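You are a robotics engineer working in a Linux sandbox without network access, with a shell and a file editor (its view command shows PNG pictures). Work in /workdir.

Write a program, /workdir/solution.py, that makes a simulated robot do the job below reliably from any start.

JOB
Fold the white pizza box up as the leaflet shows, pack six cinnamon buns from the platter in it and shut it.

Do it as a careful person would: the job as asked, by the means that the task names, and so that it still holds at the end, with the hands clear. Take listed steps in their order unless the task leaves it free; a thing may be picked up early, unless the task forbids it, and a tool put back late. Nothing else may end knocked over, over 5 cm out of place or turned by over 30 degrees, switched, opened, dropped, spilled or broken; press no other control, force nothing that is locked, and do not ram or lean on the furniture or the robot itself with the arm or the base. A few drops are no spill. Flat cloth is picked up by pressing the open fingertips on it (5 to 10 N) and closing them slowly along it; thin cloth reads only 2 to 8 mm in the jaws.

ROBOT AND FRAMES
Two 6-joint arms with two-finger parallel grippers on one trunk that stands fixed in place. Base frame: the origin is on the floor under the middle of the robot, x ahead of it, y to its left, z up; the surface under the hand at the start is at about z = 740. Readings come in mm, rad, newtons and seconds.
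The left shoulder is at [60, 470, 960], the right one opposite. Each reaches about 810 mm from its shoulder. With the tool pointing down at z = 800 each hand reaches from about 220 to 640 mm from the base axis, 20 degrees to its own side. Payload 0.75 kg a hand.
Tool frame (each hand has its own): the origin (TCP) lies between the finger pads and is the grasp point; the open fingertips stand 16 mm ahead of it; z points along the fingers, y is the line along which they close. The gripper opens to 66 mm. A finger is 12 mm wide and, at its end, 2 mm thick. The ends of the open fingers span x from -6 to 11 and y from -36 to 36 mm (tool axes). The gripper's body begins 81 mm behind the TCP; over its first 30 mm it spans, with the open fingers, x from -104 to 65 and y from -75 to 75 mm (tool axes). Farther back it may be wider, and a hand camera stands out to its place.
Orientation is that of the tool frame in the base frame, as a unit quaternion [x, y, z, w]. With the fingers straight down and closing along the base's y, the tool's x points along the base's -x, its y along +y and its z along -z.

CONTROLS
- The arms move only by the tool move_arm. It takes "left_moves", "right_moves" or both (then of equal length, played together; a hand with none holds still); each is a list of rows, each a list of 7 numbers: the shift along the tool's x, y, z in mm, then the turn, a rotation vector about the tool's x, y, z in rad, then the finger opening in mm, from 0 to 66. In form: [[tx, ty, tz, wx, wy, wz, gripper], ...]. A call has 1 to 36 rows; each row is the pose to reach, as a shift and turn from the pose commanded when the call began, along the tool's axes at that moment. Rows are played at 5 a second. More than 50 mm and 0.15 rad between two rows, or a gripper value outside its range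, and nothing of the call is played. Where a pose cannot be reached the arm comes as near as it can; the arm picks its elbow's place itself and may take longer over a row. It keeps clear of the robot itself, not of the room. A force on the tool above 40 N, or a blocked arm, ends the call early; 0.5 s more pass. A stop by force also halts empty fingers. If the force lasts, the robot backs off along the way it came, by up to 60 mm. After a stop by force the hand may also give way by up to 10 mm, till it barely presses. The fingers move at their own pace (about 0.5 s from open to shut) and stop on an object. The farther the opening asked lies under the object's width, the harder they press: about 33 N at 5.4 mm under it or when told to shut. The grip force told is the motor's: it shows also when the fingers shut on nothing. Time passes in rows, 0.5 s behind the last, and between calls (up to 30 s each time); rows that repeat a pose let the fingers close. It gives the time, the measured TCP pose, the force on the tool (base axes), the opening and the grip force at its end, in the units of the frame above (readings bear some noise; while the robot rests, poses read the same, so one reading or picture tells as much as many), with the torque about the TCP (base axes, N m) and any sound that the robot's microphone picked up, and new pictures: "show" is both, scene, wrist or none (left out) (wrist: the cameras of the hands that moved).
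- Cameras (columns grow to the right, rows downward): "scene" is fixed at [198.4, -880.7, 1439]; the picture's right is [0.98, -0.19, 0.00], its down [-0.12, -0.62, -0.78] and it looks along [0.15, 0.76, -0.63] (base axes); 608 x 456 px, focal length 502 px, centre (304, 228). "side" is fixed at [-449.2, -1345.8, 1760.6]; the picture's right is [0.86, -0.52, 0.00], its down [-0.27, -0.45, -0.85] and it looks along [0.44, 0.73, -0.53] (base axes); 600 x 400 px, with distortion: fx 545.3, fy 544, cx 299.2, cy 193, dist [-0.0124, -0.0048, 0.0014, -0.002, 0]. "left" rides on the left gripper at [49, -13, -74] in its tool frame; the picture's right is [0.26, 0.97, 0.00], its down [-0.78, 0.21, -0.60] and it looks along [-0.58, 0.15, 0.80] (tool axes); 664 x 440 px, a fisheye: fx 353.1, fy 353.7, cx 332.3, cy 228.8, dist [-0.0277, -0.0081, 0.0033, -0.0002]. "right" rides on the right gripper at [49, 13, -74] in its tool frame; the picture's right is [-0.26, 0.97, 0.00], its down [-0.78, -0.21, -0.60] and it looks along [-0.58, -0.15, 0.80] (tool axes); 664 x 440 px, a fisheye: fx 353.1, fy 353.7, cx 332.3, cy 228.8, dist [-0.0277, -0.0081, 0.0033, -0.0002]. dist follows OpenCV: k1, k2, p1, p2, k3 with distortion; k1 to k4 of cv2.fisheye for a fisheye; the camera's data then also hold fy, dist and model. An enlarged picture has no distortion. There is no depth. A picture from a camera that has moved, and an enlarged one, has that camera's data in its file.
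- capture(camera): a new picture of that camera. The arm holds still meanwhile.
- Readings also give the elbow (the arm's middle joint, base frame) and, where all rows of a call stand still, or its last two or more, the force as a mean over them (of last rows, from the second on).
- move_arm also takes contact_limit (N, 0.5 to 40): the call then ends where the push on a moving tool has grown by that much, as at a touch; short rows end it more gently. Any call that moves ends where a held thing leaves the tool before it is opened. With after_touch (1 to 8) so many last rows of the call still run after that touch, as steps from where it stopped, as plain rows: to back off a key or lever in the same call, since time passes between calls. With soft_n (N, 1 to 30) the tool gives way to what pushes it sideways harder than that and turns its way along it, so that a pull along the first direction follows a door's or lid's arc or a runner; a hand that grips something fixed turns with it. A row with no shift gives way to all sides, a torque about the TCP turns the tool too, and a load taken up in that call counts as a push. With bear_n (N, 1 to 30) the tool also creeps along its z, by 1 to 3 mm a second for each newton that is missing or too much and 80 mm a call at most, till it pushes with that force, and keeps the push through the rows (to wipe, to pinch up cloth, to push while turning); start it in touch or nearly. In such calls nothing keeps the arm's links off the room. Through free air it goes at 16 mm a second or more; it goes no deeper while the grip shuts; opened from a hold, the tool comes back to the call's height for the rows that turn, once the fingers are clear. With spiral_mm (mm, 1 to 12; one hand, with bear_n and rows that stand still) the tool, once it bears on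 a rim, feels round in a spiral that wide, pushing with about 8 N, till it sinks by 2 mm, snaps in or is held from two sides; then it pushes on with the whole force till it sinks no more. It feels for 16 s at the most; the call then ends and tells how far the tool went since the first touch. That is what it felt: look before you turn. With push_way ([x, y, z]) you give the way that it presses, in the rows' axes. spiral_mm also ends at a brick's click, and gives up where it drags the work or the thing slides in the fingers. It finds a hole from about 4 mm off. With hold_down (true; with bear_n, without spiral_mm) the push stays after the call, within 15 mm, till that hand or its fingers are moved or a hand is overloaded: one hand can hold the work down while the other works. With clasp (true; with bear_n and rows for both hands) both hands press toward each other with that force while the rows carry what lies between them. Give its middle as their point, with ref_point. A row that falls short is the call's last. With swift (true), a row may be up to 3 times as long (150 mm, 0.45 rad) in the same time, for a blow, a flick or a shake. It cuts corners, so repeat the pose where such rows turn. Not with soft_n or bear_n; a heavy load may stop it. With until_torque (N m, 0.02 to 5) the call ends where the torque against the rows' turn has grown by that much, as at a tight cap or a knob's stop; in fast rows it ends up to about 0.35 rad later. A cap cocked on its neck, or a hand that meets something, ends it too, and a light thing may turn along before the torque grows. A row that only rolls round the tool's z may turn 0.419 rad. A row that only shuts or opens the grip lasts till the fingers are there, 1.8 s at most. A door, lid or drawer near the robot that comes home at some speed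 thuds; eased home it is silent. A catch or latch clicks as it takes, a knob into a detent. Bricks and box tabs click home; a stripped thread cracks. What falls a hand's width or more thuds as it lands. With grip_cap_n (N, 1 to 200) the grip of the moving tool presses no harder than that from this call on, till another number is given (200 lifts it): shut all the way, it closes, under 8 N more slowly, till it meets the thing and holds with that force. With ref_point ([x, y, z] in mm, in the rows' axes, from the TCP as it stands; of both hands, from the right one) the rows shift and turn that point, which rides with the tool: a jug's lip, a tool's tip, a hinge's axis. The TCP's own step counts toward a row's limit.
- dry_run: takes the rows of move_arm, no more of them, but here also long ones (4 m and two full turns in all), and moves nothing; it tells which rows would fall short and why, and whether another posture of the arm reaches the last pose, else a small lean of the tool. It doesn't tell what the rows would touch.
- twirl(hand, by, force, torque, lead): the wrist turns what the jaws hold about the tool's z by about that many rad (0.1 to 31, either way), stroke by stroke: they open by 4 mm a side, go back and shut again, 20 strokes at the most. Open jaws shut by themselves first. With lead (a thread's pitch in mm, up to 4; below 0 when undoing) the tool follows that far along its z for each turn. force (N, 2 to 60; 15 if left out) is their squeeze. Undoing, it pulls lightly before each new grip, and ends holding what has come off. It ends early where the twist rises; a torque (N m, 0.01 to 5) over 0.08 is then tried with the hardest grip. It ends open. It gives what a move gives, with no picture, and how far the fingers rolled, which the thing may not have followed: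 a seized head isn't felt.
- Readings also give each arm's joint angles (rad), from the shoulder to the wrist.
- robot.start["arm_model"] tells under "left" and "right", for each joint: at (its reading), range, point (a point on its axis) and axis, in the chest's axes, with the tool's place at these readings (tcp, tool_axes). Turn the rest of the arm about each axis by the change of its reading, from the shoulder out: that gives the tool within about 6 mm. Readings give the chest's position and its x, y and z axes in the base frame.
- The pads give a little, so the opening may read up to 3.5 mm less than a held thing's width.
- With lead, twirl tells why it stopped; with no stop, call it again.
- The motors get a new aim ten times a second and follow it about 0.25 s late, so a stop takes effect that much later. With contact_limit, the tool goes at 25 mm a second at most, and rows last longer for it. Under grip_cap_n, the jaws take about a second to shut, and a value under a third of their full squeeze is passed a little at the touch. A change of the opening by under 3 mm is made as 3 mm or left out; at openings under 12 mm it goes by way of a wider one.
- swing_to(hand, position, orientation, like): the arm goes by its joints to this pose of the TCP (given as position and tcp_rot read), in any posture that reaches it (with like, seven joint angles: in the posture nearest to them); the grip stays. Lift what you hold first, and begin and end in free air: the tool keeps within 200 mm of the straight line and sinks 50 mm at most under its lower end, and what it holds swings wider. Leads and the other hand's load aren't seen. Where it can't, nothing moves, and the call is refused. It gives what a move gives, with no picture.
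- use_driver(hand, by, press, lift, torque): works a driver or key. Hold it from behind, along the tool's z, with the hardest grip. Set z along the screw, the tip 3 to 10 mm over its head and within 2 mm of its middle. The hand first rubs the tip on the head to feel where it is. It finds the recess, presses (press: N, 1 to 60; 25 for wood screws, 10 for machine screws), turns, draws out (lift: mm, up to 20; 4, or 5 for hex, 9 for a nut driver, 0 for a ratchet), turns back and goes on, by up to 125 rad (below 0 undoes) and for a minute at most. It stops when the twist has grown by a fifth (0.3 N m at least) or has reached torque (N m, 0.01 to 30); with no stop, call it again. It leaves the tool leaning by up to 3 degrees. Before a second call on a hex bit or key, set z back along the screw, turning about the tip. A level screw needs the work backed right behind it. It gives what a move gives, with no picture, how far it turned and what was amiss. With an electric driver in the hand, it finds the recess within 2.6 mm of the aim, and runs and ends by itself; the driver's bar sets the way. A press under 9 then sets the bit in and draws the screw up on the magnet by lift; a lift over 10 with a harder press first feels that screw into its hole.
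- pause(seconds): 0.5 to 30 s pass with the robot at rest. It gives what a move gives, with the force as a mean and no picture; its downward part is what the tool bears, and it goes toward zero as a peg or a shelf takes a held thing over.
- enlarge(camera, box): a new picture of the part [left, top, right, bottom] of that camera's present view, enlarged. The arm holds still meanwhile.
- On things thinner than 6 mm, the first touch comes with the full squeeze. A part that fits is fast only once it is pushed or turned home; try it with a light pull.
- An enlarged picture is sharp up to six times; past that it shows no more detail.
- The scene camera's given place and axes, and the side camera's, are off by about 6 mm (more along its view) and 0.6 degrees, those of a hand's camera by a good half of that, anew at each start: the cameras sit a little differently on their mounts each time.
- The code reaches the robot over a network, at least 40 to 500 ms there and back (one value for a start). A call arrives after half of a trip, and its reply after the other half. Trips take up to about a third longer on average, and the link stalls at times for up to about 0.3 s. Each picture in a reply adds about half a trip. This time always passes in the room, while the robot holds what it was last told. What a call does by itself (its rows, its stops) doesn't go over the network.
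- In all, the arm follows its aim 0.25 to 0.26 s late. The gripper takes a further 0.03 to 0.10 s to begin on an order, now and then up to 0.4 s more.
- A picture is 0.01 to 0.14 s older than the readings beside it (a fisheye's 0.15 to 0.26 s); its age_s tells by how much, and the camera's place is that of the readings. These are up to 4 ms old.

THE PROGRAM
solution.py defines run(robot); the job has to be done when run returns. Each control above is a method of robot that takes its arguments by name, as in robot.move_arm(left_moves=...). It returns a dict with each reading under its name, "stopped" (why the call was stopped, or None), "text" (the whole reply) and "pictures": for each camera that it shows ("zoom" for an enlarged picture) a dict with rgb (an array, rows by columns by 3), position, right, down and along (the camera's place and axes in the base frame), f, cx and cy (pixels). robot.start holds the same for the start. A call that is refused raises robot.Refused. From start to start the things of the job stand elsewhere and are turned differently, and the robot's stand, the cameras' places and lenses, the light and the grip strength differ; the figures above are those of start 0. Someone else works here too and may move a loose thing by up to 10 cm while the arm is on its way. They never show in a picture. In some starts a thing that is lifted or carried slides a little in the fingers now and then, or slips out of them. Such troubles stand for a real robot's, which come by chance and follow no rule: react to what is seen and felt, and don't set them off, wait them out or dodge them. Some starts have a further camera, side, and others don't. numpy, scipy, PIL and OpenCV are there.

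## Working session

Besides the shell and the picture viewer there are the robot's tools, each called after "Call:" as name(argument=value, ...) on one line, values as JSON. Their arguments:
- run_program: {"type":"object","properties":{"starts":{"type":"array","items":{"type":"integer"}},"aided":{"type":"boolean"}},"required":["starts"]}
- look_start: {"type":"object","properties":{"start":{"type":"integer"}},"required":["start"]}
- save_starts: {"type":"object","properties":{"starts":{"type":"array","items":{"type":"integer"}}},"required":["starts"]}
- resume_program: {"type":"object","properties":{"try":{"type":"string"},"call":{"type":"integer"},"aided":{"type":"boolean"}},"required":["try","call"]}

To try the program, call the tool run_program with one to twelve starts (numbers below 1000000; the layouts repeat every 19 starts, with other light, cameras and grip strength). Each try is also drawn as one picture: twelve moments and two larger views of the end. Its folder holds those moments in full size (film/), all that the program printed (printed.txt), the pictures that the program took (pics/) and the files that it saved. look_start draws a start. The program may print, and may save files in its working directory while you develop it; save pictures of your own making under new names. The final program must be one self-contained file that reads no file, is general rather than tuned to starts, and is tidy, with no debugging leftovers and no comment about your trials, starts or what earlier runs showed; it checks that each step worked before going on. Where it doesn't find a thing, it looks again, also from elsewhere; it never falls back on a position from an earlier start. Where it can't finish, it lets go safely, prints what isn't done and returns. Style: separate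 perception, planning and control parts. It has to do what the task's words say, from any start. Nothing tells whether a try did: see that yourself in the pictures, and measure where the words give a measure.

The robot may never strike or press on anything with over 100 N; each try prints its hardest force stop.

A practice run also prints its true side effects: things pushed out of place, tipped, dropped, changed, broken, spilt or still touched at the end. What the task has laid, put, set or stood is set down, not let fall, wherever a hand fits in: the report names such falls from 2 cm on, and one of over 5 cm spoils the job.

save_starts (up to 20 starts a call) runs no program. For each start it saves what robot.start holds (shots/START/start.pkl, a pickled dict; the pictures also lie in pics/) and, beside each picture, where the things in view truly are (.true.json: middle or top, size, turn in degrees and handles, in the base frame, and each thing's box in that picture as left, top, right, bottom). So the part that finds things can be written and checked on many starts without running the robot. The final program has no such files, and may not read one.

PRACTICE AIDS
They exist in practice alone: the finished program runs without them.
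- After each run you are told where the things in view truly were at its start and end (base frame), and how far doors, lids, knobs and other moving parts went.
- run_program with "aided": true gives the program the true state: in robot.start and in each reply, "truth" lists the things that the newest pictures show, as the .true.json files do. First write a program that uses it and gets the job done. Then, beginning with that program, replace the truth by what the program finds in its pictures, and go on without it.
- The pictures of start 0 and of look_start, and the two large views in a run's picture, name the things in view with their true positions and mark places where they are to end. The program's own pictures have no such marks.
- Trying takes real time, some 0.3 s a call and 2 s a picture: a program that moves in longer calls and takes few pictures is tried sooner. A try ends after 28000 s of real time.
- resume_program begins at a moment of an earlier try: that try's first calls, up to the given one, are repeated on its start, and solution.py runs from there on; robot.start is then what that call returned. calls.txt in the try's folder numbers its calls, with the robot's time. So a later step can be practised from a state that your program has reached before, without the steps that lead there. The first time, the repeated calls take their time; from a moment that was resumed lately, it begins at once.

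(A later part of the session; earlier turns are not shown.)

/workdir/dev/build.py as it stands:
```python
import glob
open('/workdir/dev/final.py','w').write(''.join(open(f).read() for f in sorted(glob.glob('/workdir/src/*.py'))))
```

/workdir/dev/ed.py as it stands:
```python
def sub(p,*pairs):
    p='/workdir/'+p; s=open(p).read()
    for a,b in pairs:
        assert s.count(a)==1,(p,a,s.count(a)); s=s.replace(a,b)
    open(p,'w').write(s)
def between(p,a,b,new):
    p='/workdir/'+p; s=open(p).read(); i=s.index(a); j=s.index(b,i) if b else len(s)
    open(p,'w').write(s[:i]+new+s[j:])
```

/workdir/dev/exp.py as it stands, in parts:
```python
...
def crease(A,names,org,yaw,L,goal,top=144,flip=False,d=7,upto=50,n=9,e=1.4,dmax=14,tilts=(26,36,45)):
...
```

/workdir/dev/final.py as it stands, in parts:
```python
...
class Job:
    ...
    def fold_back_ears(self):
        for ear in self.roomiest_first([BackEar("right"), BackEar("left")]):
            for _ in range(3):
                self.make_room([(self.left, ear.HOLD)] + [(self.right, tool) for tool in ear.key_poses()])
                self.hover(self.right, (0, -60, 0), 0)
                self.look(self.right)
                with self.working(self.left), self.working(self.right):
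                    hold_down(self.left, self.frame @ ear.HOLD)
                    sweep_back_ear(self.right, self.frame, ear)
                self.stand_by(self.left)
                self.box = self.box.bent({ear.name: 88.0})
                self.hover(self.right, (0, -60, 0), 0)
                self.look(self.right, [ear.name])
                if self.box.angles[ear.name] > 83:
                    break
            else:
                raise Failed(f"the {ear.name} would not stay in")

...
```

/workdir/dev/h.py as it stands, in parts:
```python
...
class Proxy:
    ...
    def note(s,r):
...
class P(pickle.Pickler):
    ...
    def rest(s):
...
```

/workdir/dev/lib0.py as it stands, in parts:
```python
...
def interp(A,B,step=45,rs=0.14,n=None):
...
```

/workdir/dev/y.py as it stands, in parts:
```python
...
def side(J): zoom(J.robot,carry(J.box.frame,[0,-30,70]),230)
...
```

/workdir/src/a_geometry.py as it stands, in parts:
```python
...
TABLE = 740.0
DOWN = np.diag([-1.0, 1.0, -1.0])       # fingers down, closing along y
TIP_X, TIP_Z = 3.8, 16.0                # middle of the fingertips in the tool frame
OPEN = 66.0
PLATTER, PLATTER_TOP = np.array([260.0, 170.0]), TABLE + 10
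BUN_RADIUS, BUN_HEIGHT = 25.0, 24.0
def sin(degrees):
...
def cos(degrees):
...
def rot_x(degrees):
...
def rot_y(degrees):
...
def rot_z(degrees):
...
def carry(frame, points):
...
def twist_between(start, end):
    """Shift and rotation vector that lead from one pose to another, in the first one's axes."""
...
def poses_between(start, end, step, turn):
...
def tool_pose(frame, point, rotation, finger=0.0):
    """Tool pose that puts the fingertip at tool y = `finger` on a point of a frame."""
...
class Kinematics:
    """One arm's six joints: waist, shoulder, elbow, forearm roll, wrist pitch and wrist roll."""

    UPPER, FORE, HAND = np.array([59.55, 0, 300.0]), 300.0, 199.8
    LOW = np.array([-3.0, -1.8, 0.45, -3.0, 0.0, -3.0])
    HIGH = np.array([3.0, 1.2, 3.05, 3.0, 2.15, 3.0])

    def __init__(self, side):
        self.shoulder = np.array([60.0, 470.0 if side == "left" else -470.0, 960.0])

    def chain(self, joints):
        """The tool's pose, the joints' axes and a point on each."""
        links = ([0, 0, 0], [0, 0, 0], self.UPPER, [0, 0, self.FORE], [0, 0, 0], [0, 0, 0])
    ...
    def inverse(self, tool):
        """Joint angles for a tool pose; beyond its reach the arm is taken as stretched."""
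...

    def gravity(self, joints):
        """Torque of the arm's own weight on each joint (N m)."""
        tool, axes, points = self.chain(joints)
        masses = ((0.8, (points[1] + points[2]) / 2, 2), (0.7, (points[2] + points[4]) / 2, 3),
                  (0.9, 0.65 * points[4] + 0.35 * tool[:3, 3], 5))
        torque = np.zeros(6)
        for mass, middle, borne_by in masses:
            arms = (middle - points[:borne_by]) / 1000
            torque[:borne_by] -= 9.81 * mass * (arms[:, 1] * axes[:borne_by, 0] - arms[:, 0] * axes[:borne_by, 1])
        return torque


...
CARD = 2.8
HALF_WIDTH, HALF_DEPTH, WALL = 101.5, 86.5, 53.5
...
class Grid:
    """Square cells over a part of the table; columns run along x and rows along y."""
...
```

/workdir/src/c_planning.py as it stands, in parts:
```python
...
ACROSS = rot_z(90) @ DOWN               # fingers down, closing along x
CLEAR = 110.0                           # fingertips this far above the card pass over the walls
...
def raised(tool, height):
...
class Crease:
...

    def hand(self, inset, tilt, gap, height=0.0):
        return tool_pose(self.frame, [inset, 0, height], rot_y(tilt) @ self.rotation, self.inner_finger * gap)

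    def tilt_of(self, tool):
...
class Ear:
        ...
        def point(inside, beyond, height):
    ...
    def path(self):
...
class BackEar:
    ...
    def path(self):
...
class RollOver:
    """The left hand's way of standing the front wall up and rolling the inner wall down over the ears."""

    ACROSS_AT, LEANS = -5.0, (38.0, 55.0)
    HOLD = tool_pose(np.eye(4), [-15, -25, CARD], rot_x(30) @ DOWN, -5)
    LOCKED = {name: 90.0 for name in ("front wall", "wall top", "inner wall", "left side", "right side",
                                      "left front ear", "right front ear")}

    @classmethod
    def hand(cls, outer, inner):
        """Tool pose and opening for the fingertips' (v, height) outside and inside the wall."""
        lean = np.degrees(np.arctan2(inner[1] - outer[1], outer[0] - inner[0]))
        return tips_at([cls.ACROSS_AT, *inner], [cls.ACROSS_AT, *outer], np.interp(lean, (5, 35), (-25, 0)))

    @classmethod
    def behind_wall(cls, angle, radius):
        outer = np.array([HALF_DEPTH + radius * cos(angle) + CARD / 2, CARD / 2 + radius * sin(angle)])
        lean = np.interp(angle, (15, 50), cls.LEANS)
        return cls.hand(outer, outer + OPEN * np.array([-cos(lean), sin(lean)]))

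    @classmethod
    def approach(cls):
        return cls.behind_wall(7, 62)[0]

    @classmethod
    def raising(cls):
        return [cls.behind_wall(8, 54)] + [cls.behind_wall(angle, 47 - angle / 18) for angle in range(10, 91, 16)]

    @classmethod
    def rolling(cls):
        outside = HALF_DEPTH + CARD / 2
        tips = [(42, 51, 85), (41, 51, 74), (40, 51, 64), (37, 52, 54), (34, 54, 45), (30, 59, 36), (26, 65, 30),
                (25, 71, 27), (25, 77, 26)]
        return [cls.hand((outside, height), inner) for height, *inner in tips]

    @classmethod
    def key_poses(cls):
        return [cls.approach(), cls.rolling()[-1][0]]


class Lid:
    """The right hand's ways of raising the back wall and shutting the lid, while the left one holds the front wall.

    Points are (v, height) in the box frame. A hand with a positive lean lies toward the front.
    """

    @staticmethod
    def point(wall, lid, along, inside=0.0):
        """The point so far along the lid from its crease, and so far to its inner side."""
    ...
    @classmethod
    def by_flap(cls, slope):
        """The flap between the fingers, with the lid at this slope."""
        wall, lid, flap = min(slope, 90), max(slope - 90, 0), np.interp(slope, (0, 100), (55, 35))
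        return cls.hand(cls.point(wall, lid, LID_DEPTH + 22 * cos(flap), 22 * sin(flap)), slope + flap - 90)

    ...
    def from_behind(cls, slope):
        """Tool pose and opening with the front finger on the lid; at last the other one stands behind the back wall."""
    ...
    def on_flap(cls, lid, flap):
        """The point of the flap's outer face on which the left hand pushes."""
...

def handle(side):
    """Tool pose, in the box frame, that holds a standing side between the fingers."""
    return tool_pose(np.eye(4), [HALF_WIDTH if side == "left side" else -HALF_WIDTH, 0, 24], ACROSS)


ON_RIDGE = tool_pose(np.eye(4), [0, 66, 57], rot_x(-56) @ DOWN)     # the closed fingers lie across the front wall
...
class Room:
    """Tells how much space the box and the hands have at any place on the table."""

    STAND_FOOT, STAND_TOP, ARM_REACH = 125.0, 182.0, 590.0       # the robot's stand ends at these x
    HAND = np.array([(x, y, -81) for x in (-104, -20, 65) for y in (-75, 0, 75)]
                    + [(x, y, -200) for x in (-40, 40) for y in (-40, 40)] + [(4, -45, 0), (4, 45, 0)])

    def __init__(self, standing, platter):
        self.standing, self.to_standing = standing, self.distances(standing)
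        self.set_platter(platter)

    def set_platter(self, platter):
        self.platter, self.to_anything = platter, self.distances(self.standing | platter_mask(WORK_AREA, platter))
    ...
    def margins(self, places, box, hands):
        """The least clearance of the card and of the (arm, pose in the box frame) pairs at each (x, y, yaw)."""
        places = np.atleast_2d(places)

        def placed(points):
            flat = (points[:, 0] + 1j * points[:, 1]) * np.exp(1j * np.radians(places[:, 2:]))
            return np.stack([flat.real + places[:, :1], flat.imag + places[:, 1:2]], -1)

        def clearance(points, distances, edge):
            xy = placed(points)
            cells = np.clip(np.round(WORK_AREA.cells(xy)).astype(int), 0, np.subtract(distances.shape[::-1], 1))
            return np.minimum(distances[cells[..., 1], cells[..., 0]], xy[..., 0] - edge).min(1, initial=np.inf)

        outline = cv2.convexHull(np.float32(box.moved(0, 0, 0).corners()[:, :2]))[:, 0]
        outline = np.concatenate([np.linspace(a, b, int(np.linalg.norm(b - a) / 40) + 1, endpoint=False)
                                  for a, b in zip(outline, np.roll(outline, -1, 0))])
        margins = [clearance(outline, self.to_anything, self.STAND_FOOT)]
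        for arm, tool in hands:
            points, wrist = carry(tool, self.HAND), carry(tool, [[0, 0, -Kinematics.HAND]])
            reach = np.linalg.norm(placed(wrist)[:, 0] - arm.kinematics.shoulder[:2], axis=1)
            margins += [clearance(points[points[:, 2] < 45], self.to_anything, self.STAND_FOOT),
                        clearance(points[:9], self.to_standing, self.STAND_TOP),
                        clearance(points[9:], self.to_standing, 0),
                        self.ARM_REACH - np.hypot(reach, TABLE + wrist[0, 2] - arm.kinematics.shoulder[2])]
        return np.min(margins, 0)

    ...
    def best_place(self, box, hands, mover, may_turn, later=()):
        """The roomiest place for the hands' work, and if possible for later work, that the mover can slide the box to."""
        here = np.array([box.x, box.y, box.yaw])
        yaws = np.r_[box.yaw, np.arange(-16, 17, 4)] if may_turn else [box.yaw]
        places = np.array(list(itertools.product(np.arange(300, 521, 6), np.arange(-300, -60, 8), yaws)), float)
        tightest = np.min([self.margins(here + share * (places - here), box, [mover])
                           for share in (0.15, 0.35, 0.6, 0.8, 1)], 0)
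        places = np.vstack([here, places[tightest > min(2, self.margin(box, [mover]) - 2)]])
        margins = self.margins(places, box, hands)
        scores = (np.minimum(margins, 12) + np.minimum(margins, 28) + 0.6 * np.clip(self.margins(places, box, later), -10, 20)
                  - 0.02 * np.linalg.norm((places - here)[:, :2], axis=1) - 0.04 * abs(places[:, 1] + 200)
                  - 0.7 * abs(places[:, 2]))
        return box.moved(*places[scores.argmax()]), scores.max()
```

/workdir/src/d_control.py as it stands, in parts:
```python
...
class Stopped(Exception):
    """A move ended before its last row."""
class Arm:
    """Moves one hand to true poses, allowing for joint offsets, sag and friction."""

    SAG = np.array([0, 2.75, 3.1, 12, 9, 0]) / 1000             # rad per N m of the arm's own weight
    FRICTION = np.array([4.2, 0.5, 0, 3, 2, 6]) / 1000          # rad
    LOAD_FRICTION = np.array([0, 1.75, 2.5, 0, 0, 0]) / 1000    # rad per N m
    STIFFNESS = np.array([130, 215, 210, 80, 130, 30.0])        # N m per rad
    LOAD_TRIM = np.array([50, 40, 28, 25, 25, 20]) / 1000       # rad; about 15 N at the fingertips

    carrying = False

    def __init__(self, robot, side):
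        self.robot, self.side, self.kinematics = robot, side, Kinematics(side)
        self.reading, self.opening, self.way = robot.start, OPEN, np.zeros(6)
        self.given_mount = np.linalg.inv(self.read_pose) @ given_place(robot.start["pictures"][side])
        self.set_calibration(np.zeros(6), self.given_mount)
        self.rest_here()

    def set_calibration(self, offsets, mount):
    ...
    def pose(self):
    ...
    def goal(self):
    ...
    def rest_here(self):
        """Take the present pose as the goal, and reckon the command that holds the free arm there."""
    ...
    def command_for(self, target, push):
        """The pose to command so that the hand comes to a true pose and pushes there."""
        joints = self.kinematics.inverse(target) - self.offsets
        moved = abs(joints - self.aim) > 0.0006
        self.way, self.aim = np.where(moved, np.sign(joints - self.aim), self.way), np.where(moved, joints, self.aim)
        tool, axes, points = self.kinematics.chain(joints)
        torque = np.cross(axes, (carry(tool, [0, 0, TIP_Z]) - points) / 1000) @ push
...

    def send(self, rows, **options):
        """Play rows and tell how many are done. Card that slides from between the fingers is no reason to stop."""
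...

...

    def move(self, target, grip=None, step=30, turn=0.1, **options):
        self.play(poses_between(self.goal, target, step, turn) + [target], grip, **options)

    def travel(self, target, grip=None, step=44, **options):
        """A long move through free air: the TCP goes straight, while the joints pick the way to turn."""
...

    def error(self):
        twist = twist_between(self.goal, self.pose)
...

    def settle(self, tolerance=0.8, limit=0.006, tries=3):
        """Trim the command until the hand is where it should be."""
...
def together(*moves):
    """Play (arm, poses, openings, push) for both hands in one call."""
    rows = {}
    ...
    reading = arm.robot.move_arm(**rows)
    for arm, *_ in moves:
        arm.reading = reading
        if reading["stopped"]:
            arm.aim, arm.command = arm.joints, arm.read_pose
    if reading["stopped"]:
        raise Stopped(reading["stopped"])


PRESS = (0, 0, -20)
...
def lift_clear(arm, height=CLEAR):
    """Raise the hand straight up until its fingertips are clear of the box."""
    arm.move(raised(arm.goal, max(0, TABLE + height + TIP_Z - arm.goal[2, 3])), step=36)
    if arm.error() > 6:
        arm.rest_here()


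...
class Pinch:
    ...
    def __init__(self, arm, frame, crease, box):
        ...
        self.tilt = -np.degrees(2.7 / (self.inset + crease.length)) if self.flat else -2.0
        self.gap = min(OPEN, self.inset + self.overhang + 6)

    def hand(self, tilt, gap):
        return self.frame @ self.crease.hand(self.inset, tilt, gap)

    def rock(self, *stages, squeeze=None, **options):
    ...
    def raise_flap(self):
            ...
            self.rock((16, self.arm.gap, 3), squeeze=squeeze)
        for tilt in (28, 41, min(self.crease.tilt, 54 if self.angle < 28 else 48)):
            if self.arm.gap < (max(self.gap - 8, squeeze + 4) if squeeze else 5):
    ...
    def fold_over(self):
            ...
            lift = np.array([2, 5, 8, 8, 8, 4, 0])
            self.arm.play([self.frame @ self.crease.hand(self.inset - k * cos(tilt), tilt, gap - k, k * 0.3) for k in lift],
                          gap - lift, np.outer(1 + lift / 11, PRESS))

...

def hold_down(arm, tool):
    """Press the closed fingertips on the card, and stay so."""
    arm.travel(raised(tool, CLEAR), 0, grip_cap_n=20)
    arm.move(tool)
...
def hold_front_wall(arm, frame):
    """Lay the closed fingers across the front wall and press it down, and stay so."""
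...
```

```bash
cd /workdir
cat > /tmp/e.py <<'EOF'
import sys; sys.path.insert(0,'/workdir/dev')
from ed import *
sub('src/a_geometry.py',('''    def gravity(self, joints):''','''    def ease(self, tool):
        """How far (mm) a pose is from the stretched arm, and from the straight wrist at which the joints whirl."""
        wrist = tool[:3, 3] - self.HAND * tool[:3, 2] - self.shoulder
        return min(self.REACH - np.linalg.norm(wrist), (self.inverse(tool)[4] - self.LEAST_PITCH) * self.HAND)

    def gravity(self, joints):'''),
('''    LOW = np.array([-3.0, -1.8,''','''    REACH, LEAST_PITCH = 590.0, 0.3
    LOW = np.array([-3.0, -1.8,'''))

# ---------------- planning
sub('src/c_planning.py',
('''    def hand(self, inset, tilt, gap, height=0.0):
        return tool_pose(self.frame, [inset, 0, height], rot_y(tilt) @ self.rotation, self.inner_finger * gap)
''','''    def hand(self, inset, tilt, gap, height=0.0, lean=0.0):
        rotation = rot_y(tilt) @ self.rotation @ rot_y(np.interp(tilt, (6, 26), (0, lean)))
        return tool_pose(self.frame, [inset, 0, height], rotation, self.inner_finger * gap)

    def side_lean(self, arm, frame, inset):
        """The least lean along the crease that keeps the wrist bent while the hand rocks."""
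        def pitch(lean):
            least = min(arm.kinematics.inverse(frame @ self.hand(inset, tilt, 40, 0, lean))[4] for tilt in range(0, 55, 3))
            return min(least, Kinematics.LEAST_PITCH)

        return max((0, 6, -6, 12, -12, 18, -18), key=pitch)
'''),
('''    ACROSS_AT, LEANS = -5.0, (38.0, 55.0)
    HOLD = tool_pose(np.eye(4), [-15, -25, CARD], rot_x(30) @ DOWN, -5)
''','''    ACROSS_AT, LEANS, MIDDLE = -5.0, (38.0, 55.0), 83.5
    HOLD = tool_pose(np.eye(4), [-15, -25, CARD], rot_x(30) @ DOWN, -5)
    SPRUNG = {"front wall": 54.0, "wall top": 37.0, "inner wall": 78.0, "left side": 86.0, "right side": 86.0,
              "left front ear": 84.0, "right front ear": 84.0}
'''),
('''    STAND_FOOT, STAND_TOP, ARM_REACH = 125.0, 182.0, 590.0       # the robot's stand ends at these x
''','''    STAND_FOOT, STAND_TOP = 125.0, 182.0        # the robot's stand ends at these x
'''),
('self.ARM_REACH - np.hypot','Kinematics.REACH - np.hypot'),
('np.arange(-300, -60, 8)','np.arange(-300, -20, 6)'),
)
between('src/c_planning.py','''    @classmethod
    def approach(cls):''','''class Lid:''','''    @classmethod
    def approach(cls, wall):
        return cls.behind_wall(max(7, wall - 15), 62)[0]

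    @classmethod
    def raising(cls, wall):
        """Up behind the wall, and with the inner finger onto the inner wall, just beside the ridge."""
        start = max(8, wall - 14)
        return ([cls.behind_wall(start, 54)]
                + [cls.behind_wall(angle, 47 - angle / 18) for angle in range(10, 91, 16) if angle > start]
                + [cls.hand((88, height), inner) for height, *inner in ((42, 58, 90), (41, 66, 80), (40, 72, 70), (40, 74, 65))])

    @classmethod
    def clamp(cls):
        return cls.hand((87, 39), (73, 63))

    @classmethod
    def rolling(cls):
        tips = ((35, 64, 52), (34, 58, 45), (32, 59, 39), (30, 62, 35), (27, 66, 31), (25, 71, 28), (25, 77, 26))
        return [cls.hand((87, height), inner) for height, *inner in tips]

    @staticmethod
    def squaring(sign):
        """The right hand's pose astride a side, and the opening that stands the side upright. It leans off the robot."""
        lean, opening = (3, 0) if sign > 0 else (16, 9)
        return tool_pose(np.eye(4), [sign * (HALF_WIDTH - 1 - opening / 3), -45, 24],
                         rot_y(-sign * lean) @ rot_x(15) @ ACROSS), opening

    @staticmethod
    def astride(v, height, lean=0.0):
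        """The left hand's fingertips on both sides of the doubled wall."""
        return tool_pose(np.eye(4), [-15, v, height], rot_x(lean) @ DOWN @ rot_y(-25))

    @staticmethod
    def on_ridge(v):
        """The right hand's closed fingertips on the wall top."""
        return tool_pose(np.eye(4), [82, v, 58], rot_y(18) @ rot_z(35) @ DOWN)

    @classmethod
    def key_poses(cls, left, right):
        return ([(left, tool) for tool in (cls.approach(0), cls.rolling()[-1][0], cls.astride(cls.MIDDLE, 5))]
                + [(right, tool) for tool in (cls.HOLD, cls.squaring(1)[0], cls.squaring(-1)[0], cls.on_ridge(80))])


''')
sub('src/c_planning.py',
('''    def by_flap(cls, slope):
        """The flap between the fingers, with the lid at this slope."""
        wall, lid, flap = min(slope, 90), max(slope - 90, 0), np.interp(slope, (0, 100), (55, 35))
''','''    def by_flap(cls, slope, rest):
        """The flap, which rests at an angle of its own, between the fingers, with the lid at this slope."""
        wall, lid, flap = min(slope, 90), max(slope - 90, 0), np.interp(slope, (0, 100), (rest + 10, 35))
'''),
('''def handle(side):''','''class Packing:
    """Where the buns go, and how the left hand holds them: leaning, for reach, with its camera on the lower side."""

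    SLOTS = np.array([(58, -38), (-58, -38), (0, -38), (58, 22), (-58, 22), (0, 22)], float)
    LIMITS = np.array([(-64, -52), (64, 42)], float)        # of a bun's middle, so that the lid's flaps pass it
    HELD, RELEASE = np.array([TIP_X, 0, 11]), 55.0
    FINGERS = np.array([(x + widening * up, s * (RELEASE / 2 + 1.2 + 0.46 * up), TIP_Z - up) for up in range(0, 65, 4)
                        for x, widening in ((8.8, 0.19), (3.8, 0), (-1.3, -0.35)) for s in (-1, 1)])
    BODY = np.array([(x, y, -68) for x in (35, 63) for y in (-27, 1)] + [(65, y, -81) for y in (-40, 0, 40)]
                    + [(x, y, -81) for x in (-20, 20) for y in (-75, 75)] + [(-104, y, -81) for y in (-30, 30)])

    @classmethod
    def hand(cls, point, yaw, lean, tilt=0.0):
        """Tool pose that holds a bun with the middle of its underside at a point."""
        rotation = rot_z(yaw) @ rot_y(tilt) @ rot_x(-lean) @ rot_z(-90) @ DOWN
        return pose(np.add(point, [0, 0, BUN_HEIGHT / 2]) - rotation @ cls.HELD, rotation)

    @classmethod
    def ease(cls, arm, tool):
        return min(arm.kinematics.ease(tool), carry(tool, cls.BODY)[:, 0].min() - Room.STAND_TOP)

    @staticmethod
    def off_buns(points, buns, floor):
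        """The least distance of the points from the buns."""
        beside = np.linalg.norm(points[:, None, :2] - buns, axis=-1) - BUN_RADIUS
        return np.maximum(beside, points[:, 2:] - floor - BUN_HEIGHT).min(initial=np.inf)

    @classmethod
    def grasp(cls, arm, point, others, leans=(24, 30, 36, 42)):
        """The yaw and lean at which to take a bun on the table or the platter, or to set it down there."""
        toward = arm.kinematics.shoulder - point

        def score(option):
            tool = cls.hand(point, *option)
            ease = min(cls.ease(arm, tool @ pose([0, 0, -back])) for back in (0, 110))
            return min(ease, 8) + min(cls.off_buns(carry(tool, cls.FINGERS), others, point[2]), 12) - option[1] / 6

        yaws = np.degrees(np.arctan2(-toward[0], toward[1])) + np.array([0, -15, 15, -30, 30, -45, 45, -60, -75])
        return max(itertools.product(yaws, leans), key=score)

    @classmethod
    def next_place(cls, arm, frame, packed, held_at):
        """Tool pose that sets a bun, held at this lean, in the next free place between the packed ones (u, v)."""
        def room(place):
            return np.linalg.norm(packed - place, axis=1).min(initial=np.inf) - 2 * BUN_RADIUS

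        slot = max(cls.SLOTS, key=lambda place: min(room(place), -15))
        places = np.clip(slot + Grid((-20, 21), (-20, 21), 4).xy.reshape(-1, 2), *cls.LIMITS)
        places = sorted(places, key=lambda place: np.linalg.norm(place - slot) - 3 * min(room(place), 6))[:5]

        def score(option):
            place, yaw, lean, tilt = option
            tool = cls.hand([*place, CARD], yaw, lean, tilt)
            u, v, height = (points := carry(tool, np.vstack([cls.FINGERS, cls.BODY]))).T
            off_walls = np.maximum(np.min([100 - abs(u), 78 - v, v + 81], 0), height - 57).min()
            return (min(off_walls, 4) + min(cls.off_buns(points, packed, CARD), 2) + 2 * min(room(place), 5)
                    + 2 * min(cls.ease(arm, frame @ tool), 3) - 0.4 * np.linalg.norm(place - slot)
                    - 0.2 * np.hypot(lean - held_at, tilt))

        place, *angles = max(itertools.product(places, range(-30, 46, 15), range(16, 41, 4), (-8, -4, 0, 4, 8)), key=score)
        return frame @ cls.hand([*place, CARD], *angles)

    @classmethod
    def key_poses(cls):
        return [cls.hand([*cls.SLOTS[0], CARD], 25, 32), cls.hand([*cls.SLOTS[1], CARD], -10, 30, 6)]

    @staticmethod
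    def free_spot(platter, buns):
        """The spot on the platter that lies farthest from its buns."""
        half = PLATTER / 2 - BUN_RADIUS - 15
        spots = carry(platter, Grid(*[(-h, h + 1) for h in half], 5).points(PLATTER_TOP - TABLE).reshape(-1, 3))
        return max(spots, key=lambda spot: np.linalg.norm(buns - spot[:2], axis=1).min(initial=np.inf))


def handle(side):'''))

# ---------------- control
between('src/d_control.py','''    def send(self, rows, **options):''','''    def move(self, target''','''    def note(self, reading):
        """Take in a reply, and tell why its call ended early. That puts the command on the measured pose."""
        self.reading, self.clicks = reading, self.clicks + len(re.findall(r"heard:.*click", reading["text"]))
        why = reading["stopped"] or next((key for key in reading if "out of reach" in key), None)
        if why:
            self.aim, self.command = self.joints, self.read_pose
        if reading["stopped"]:
            self.other.reading = reading
            self.other.command = self.other.read_pose
        return why

    def call(self, rows, **options):
        return self.note(self.robot.move_arm(**{f"{self.side}_moves": np.array(rows, float).tolist()}, **options))

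    def press_again(self, command):
        rows = [[*twist_between(self.command, step), self.opening] for step in poses_between(self.command, command, 48, 0.145)]
        self.command = command
        self.call(rows)

    def send(self, rows, **options):
        """Play rows and tell how many are done. Card that slides from between the fingers is no reason to stop."""
        others_command = self.other.command
        why = self.call(rows, **options)
        if not why:
            return len(rows)
        if self.reading["stopped"] and self.other.pressing:
            self.other.press_again(others_command)
        if self.carrying or "left the tool" not in why:
            raise Stopped(why)
        row = re.search(r"row (\\d+)", why)
        return max(1, int(row[1]) - 1 if row else len(rows) - 1)

    def rows_between(self, start, end):
        """Commands that lead from one to another in steps that a row allows and the joints can follow."""
        swing = abs(self.kinematics.inverse(end) - self.kinematics.inverse(start)).max()
        turn = np.linalg.norm(twist_between(start, end)[3:])
        return poses_between(start, end, 48, np.clip(turn * 0.3 / max(swing, 1e-6), 0.02, 0.145))

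    def play(self, poses, grips=None, push=(0, 0, 0), **options):
        """Go through true poses, one to a row, pushing with the given force."""
        grips = np.clip(np.broadcast_to(self.opening if grips is None else grips, len(poses)), 0, OPEN)
        steps = [(self.command_for(target, force), grip)
                 for target, grip, force in zip(poses, grips, np.broadcast_to(push, (len(poses), 3)))]
        while steps:
            starts = [self.command] + [command for command, _ in steps]
            steps = [(step, grip) for start, (command, grip) in zip(starts, steps)
                     for step in self.rows_between(start, command)]
            rows = [[*twist_between(self.command, step), grip] for step, grip in steps[:36]]
            self.command, self.opening = steps[len(rows) - 1]
            steps = steps[self.send(rows, **options):]
        self.aim = self.kinematics.inverse(poses[-1]) - self.offsets

''')
sub('src/d_control.py',
('''    carrying = False
''','''    other, carrying, pressing, clicks = None, False, False, 0
'''),
('''        moved = abs(joints - self.aim) > 0.0006
''','''        moved, self.pressing = abs(joints - self.aim) > 0.0006, bool(np.any(push))
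'''),
('''    def error(self):''','''    def wait(self, seconds):
        self.send([[0, 0, 0, 0, 0, 0, self.opening]] * int(5 * seconds))

    def tips_in(self, frame, finger=0.0):
        """Where the point between the fingertips is in a frame; with `finger` at -1 or 1, one fingertip."""
        return carry(np.linalg.inv(frame) @ self.pose, [TIP_X, finger * self.gap / 2, TIP_Z])

    def error(self):'''),
('''    for arm, *_ in moves:
        arm.reading = reading
        if reading["stopped"]:
            arm.aim, arm.command = arm.joints, arm.read_pose
    if reading["stopped"]:
        raise Stopped(reading["stopped"])
''','''    for why in [arm.note(reading) for arm, *_ in moves]:
        if why:
            raise Stopped(why)
'''),
('''    arm.move(raised(arm.goal, max(0, TABLE + height + TIP_Z - arm.goal[2, 3])), step=36)
    if arm.error() > 6:
        arm.rest_here()
''','''    for _ in range(3):
        with contextlib.suppress(Stopped):
            arm.move(raised(arm.goal, max(0, TABLE + height + TIP_Z - arm.goal[2, 3])), step=36)
        if arm.error() > 6:
            arm.rest_here()
        if arm.pose[2, 3] > TABLE + min(height, 200):
            return
    raise Stopped(f"the {arm.side} hand can't rise")
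'''),
('''        self.gap = min(OPEN, self.inset + self.overhang + 6)

    def hand(self, tilt, gap):
        return self.frame @ self.crease.hand(self.inset, tilt, gap)
''','''        self.gap, self.lean = min(OPEN, self.inset + self.overhang + 6), crease.side_lean(arm, frame, self.inset)

    def hand(self, tilt, gap):
        return self.frame @ self.crease.hand(self.inset, tilt, gap, 0, self.lean)
'''),
('''min(self.crease.tilt, 54 if self.angle < 28 else 48)):''','''min(self.crease.tilt, 54 - abs(self.lean) / 4 if self.angle < 28 else 48)):'''),
('''            self.arm.play([self.frame @ self.crease.hand(self.inset - k * cos(tilt), tilt, gap - k, k * 0.3) for k in lift],
                          gap - lift, np.outer(1 + lift / 11, PRESS))''',
'''            poses = [self.frame @ self.crease.hand(self.inset - k * cos(tilt), tilt, gap - k, k * 0.3, self.lean) for k in lift]
            self.arm.play(poses, gap - lift, np.outer(1 + lift / 11, PRESS))'''),
('''def hold_down(arm, tool):
    """Press the closed fingertips on the card, and stay so."""
    arm.travel(raised(tool, CLEAR), 0, grip_cap_n=20)''','''def hold_down(arm, tool, opening=0):
    """Press the fingertips on the card, and stay so."""
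    arm.travel(raised(tool, CLEAR), opening, grip_cap_n=20)'''),
)
open('/workdir/src/d_control.py','a').write('''

class WallLock:
    """Both hands stand the front wall up, roll the inner wall down over the ears and press its tabs into their slots."""

    def __init__(self, left, right, frame):
        self.left, self.right, self.frame = left, right, frame

    def follow(self, path):
        self.left.follow([self.frame @ tool for tool, _ in path], [opening for _, opening in path])

    def stand_up(self, wall):
        """The left hand raises the wall and then bears on its inner part, which holds the box as well."""
        start = self.frame @ RollOver.approach(wall)
        self.left.travel(raised(start, CLEAR), OPEN, grip_cap_n=25)
        self.left.move(start)
        self.left.settle(1.5)
        self.follow(RollOver.raising(wall))
        tool, opening = RollOver.clamp()
        self.left.play([self.frame @ tool] * 6, opening, [(0, -2, -8)] * 3 + [(0, -4, -20)] * 3)

    def square_sides(self):
        """The inner wall passes the ears' corners only if the sides stand upright."""
        lift_clear(self.right)
        for sign in (1, -1):
            tool, opening = RollOver.squaring(sign)
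            self.right.travel(raised(self.frame @ tool, CLEAR - 24), 56)
            self.right.move(self.frame @ tool)
            self.right.settle(1.5)
            self.right.grip(opening, grip_cap_n=12)
            self.right.grip(44)
            lift_clear(self.right)
        hold_down(self.right, self.frame @ RollOver.HOLD, 10)

    def roll(self):
        """True if the inner wall has come to lie against the ears."""
        self.left.play([self.left.pose] * 2, self.left.gap, (0, -2, -6))
        self.follow(RollOver.rolling())
        self.left.grip(0)
        self.left.trim = np.zeros(6)
        return self.left.gap < 15

    def press(self, tool, forces):
        with contextlib.suppress(Stopped):
            for force in forces:
                self.right.play([raised(tool, -force / 8)] * 3, 0, (0, 0, -force))
                if self.right.reading["right_force"][2] > 35:
                    break

    def seat(self):
        """The left hand squeezes the tabs over the slots and lets them go while the right one presses. True at a click."""
        left, right, clicks = self.left, self.right, self.left.clicks + self.right.clicks
        left.grip(13)
        left.move(self.frame @ RollOver.astride(RollOver.MIDDLE, 10), step=8)
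        left.settle(1.5, left.LOAD_TRIM)
        left.play([self.frame @ RollOver.astride(RollOver.MIDDLE, 5)] * 3, 13, (0, 0, -16))
        left.grip(0, grip_cap_n=5)
        middle = left.tips_in(self.frame)[1]
        ridge = self.frame @ RollOver.on_ridge(middle - 4)
        lift_clear(right, 120)
        right.travel(pose([0, -90, 50]) @ ridge, 0, grip_cap_n=20)
        right.travel(raised(ridge, 20))
        right.move(raised(ridge, 6))
        right.settle(1)
        self.press(ridge, [14])
        left.grip(15)
        left.play([self.frame @ RollOver.astride(middle, 14, 2)] * 3, 15)
        for squeeze in (9, 12, 9, 16):
            self.press(ridge, [16])
            left.grip(0, grip_cap_n=squeeze)
            self.press(ridge, [20, 23, 26, 28])
            left.grip(15)
            left.wait(1)
            if left.clicks + right.clicks > clicks:
                break
        right.move(raised(ridge, 20))
        right.travel(pose([0, -90, 50]) @ ridge)
        return left.clicks + right.clicks > clicks

    def run(self, wall):
        """True if the tabs clicked. The left hand ends wide open, so that a wall that springs back doesn't cling to it."""
        try:
            self.stand_up(wall)
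            self.square_sides()
            return self.roll() and self.seat()
        finally:
            self.left.trim = np.zeros(6)
            self.left.grip(OPEN)


def raise_lid(arm, frame, flap):
    """Carry the lid up by its flap until the back wall stands, and back to where it will rest."""
    start = frame @ Lid.by_flap(0, flap)
    before = start @ pose([0, 0, -45])
    arm.travel(raised(before, 60), 30)
    arm.move(before)
    arm.settle(1.5)
    arm.move(start)
    arm.grip(0, grip_cap_n=10)
    try:
        if arm.gap > 1.3:
            arm.play([frame @ Lid.by_flap(slope, flap) for slope in (*range(5, 101, 5), *range(94, 44, -7))])
    finally:
        arm.grip(36)
        arm.move(arm.goal @ pose([0, 0, -50]))


class Shutting:
    """The right hand swings the lid over and backs the box, and the left one tucks the flap in and presses the lid home."""

    OVER, LINE, LEAN = 58.0, 71.5, 55.0     # the lid's angle before the tuck; the v at which the left hand goes down

    def __init__(self, left, right, left_frame, right_frame):
        self.left, self.right, self.left_frame, self.right_frame = left, right, left_frame, right_frame

    def fingers_at(self, points):
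        return [self.left_frame @ Lid.hand(point, self.LEAN) for point in points]

    def both(self, points, left_push, lids, right_push):
        poses, openings = zip(*[Lid.from_behind(90 + lid) for lid in lids])
        turn = self.left_frame[:3, :3]
        together((self.left, self.fingers_at(points), 0, turn @ left_push),
                 (self.right, [self.right_frame @ tool for tool in poses], openings, turn @ right_push))

    def swing_over(self, slope):
        poses, openings = zip(*map(Lid.from_behind, [*np.arange(slope - 8, 90 + self.OVER, 5)] + [90 + self.OVER] * 2))
        before = self.right_frame @ poses[0] @ pose([0, 0, -90])
        self.right.travel(raised(before, 60), OPEN, grip_cap_n=20)
        self.right.move(before)
        self.right.move(self.right_frame @ poses[0])
        self.right.play([self.right_frame @ tool for tool in poses], openings)

    def bend_flap(self):
        """Returns how far the box has given way."""
        self.left.move(raised(self.left_frame @ ON_RIDGE, 8))
        self.left.play(self.fingers_at([(90, 70), (118, 85), (120, 125), (118, 170), (88, 170), Lid.on_flap(56, 25)]))
        backstop = self.right.tips_in(self.right_frame, -1)[1]
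        for flaps in ((35, 45, 55, 62), (68, 74, 80, 80)):
            push = (flaps[-1] - 40) / 10 * np.array([0, -sin(flaps[-1] + self.OVER - 90), -cos(flaps[-1] + self.OVER - 90)])
            self.both([Lid.on_flap(self.OVER, flap) for flap in flaps], push, [self.OVER] * 4, (0, -push[1], -1))
        return backstop

    def tuck(self):
        """True if the flap has gone down inside the front wall."""
        backstop = self.bend_flap()
        line = self.LINE
        for lids in ((60, 62, 64, 66), (68, 70, 72, 72), (74, 76, 76.5, 76.5)):
            line = self.LINE + np.clip(self.right.tips_in(self.right_frame, -1)[1] - backstop, -8, 2)
            points = [(line, Lid.on_flap(lid, np.interp(lid, (58, 66, 76), (82, 96, 102)))[1]) for lid in lids]
            self.both(points, (0, -5, -1), np.subtract(lids, 2), (0, 5, 0))
        for _ in range(3):
            self.both([(line, 61)] * 4, (0, -5, 0), (78, 80, 81, 81), (0, 4, -5))
            if self.right.tips_in(self.right_frame, 1)[2] < Lid.point(90, 78, 55, -CARD / 2)[1]:
                self.both([(78, 63), (86, 66), (96, 70), (108, 80), (108, 100)], (0, 0, 0), [81] * 5, (0, 0, -5))
                return True
            line -= 3
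            self.both([(line, 61)] * 3, (0, -5, 0), [72] * 3, (0, 5, 0))
        self.left.play(self.fingers_at([(80, 63), (100, 70), (125, 80)]))
        return False

    def press_home(self):
        on_lid = [Lid.point(90, lid, 148, -CARD / 2) for lid in (72, 75, 78, 81, 84, 84)]
        self.left.play(self.fingers_at([(100, 115), *on_lid]))
        self.right.move(raised(self.right.goal, 40), OPEN)
        lift_clear(self.right, 170)
        for force in (1, 4, 8, 12):
            self.left.play(self.fingers_at([(61, 64), (61, 60), (61, 58), (61, 58)]), push=(0, 0, -force))
            if self.left.tips_in(self.left_frame)[2] < 59.5:
                break
        self.left.move(raised(self.left.goal, 12), step=4)

    def run(self, slope):
        hold_front_wall(self.left, self.left_frame)
        self.swing_over(slope)
        if self.tuck():
            self.press_home()


BUN_GRIP = 4.0


def holds_bun(arm):
    return abs(arm.gap - 2 * BUN_RADIUS) < 7


def move_bun(arm, source, target):
    """Carry a bun between two tool poses, just high enough to pass the walls. False if it didn't get there."""
    def over(tool):
        return raised(tool, TABLE + 82 - tool[2, 3])

    def set_down(tool):
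        arm.travel(over(tool), step=36)
        arm.move(raised(tool, 30), step=25)
        arm.settle(1.2)
        arm.move(raised(tool, 1), step=10)

    arm.move(source @ pose([0, 0, -40]), OPEN)
    arm.settle(1.2)
    arm.move(source, step=15)
    arm.grip(0, grip_cap_n=BUN_GRIP)
    arm.carrying = arrived = holds_bun(arm)
    try:
        if arm.carrying:
            arm.move(over(source), step=20)
            set_down(target)
    except Stopped:
        arrived = False
        if holds_bun(arm):
            arm.move(over(arm.goal), step=20)
            set_down(source)
    finally:
        arm.carrying = False
        arm.grip(min(OPEN, max(arm.gap + 6, Packing.RELEASE - 1)))
    return arrived
''')
EOF
python3 /tmp/e.py && cat dev/build.py
```

```text
import glob
open('/workdir/dev/final.py','w').write(''.join(open(f).read() for f in sorted(glob.glob('/workdir/src/*.py'))))
```

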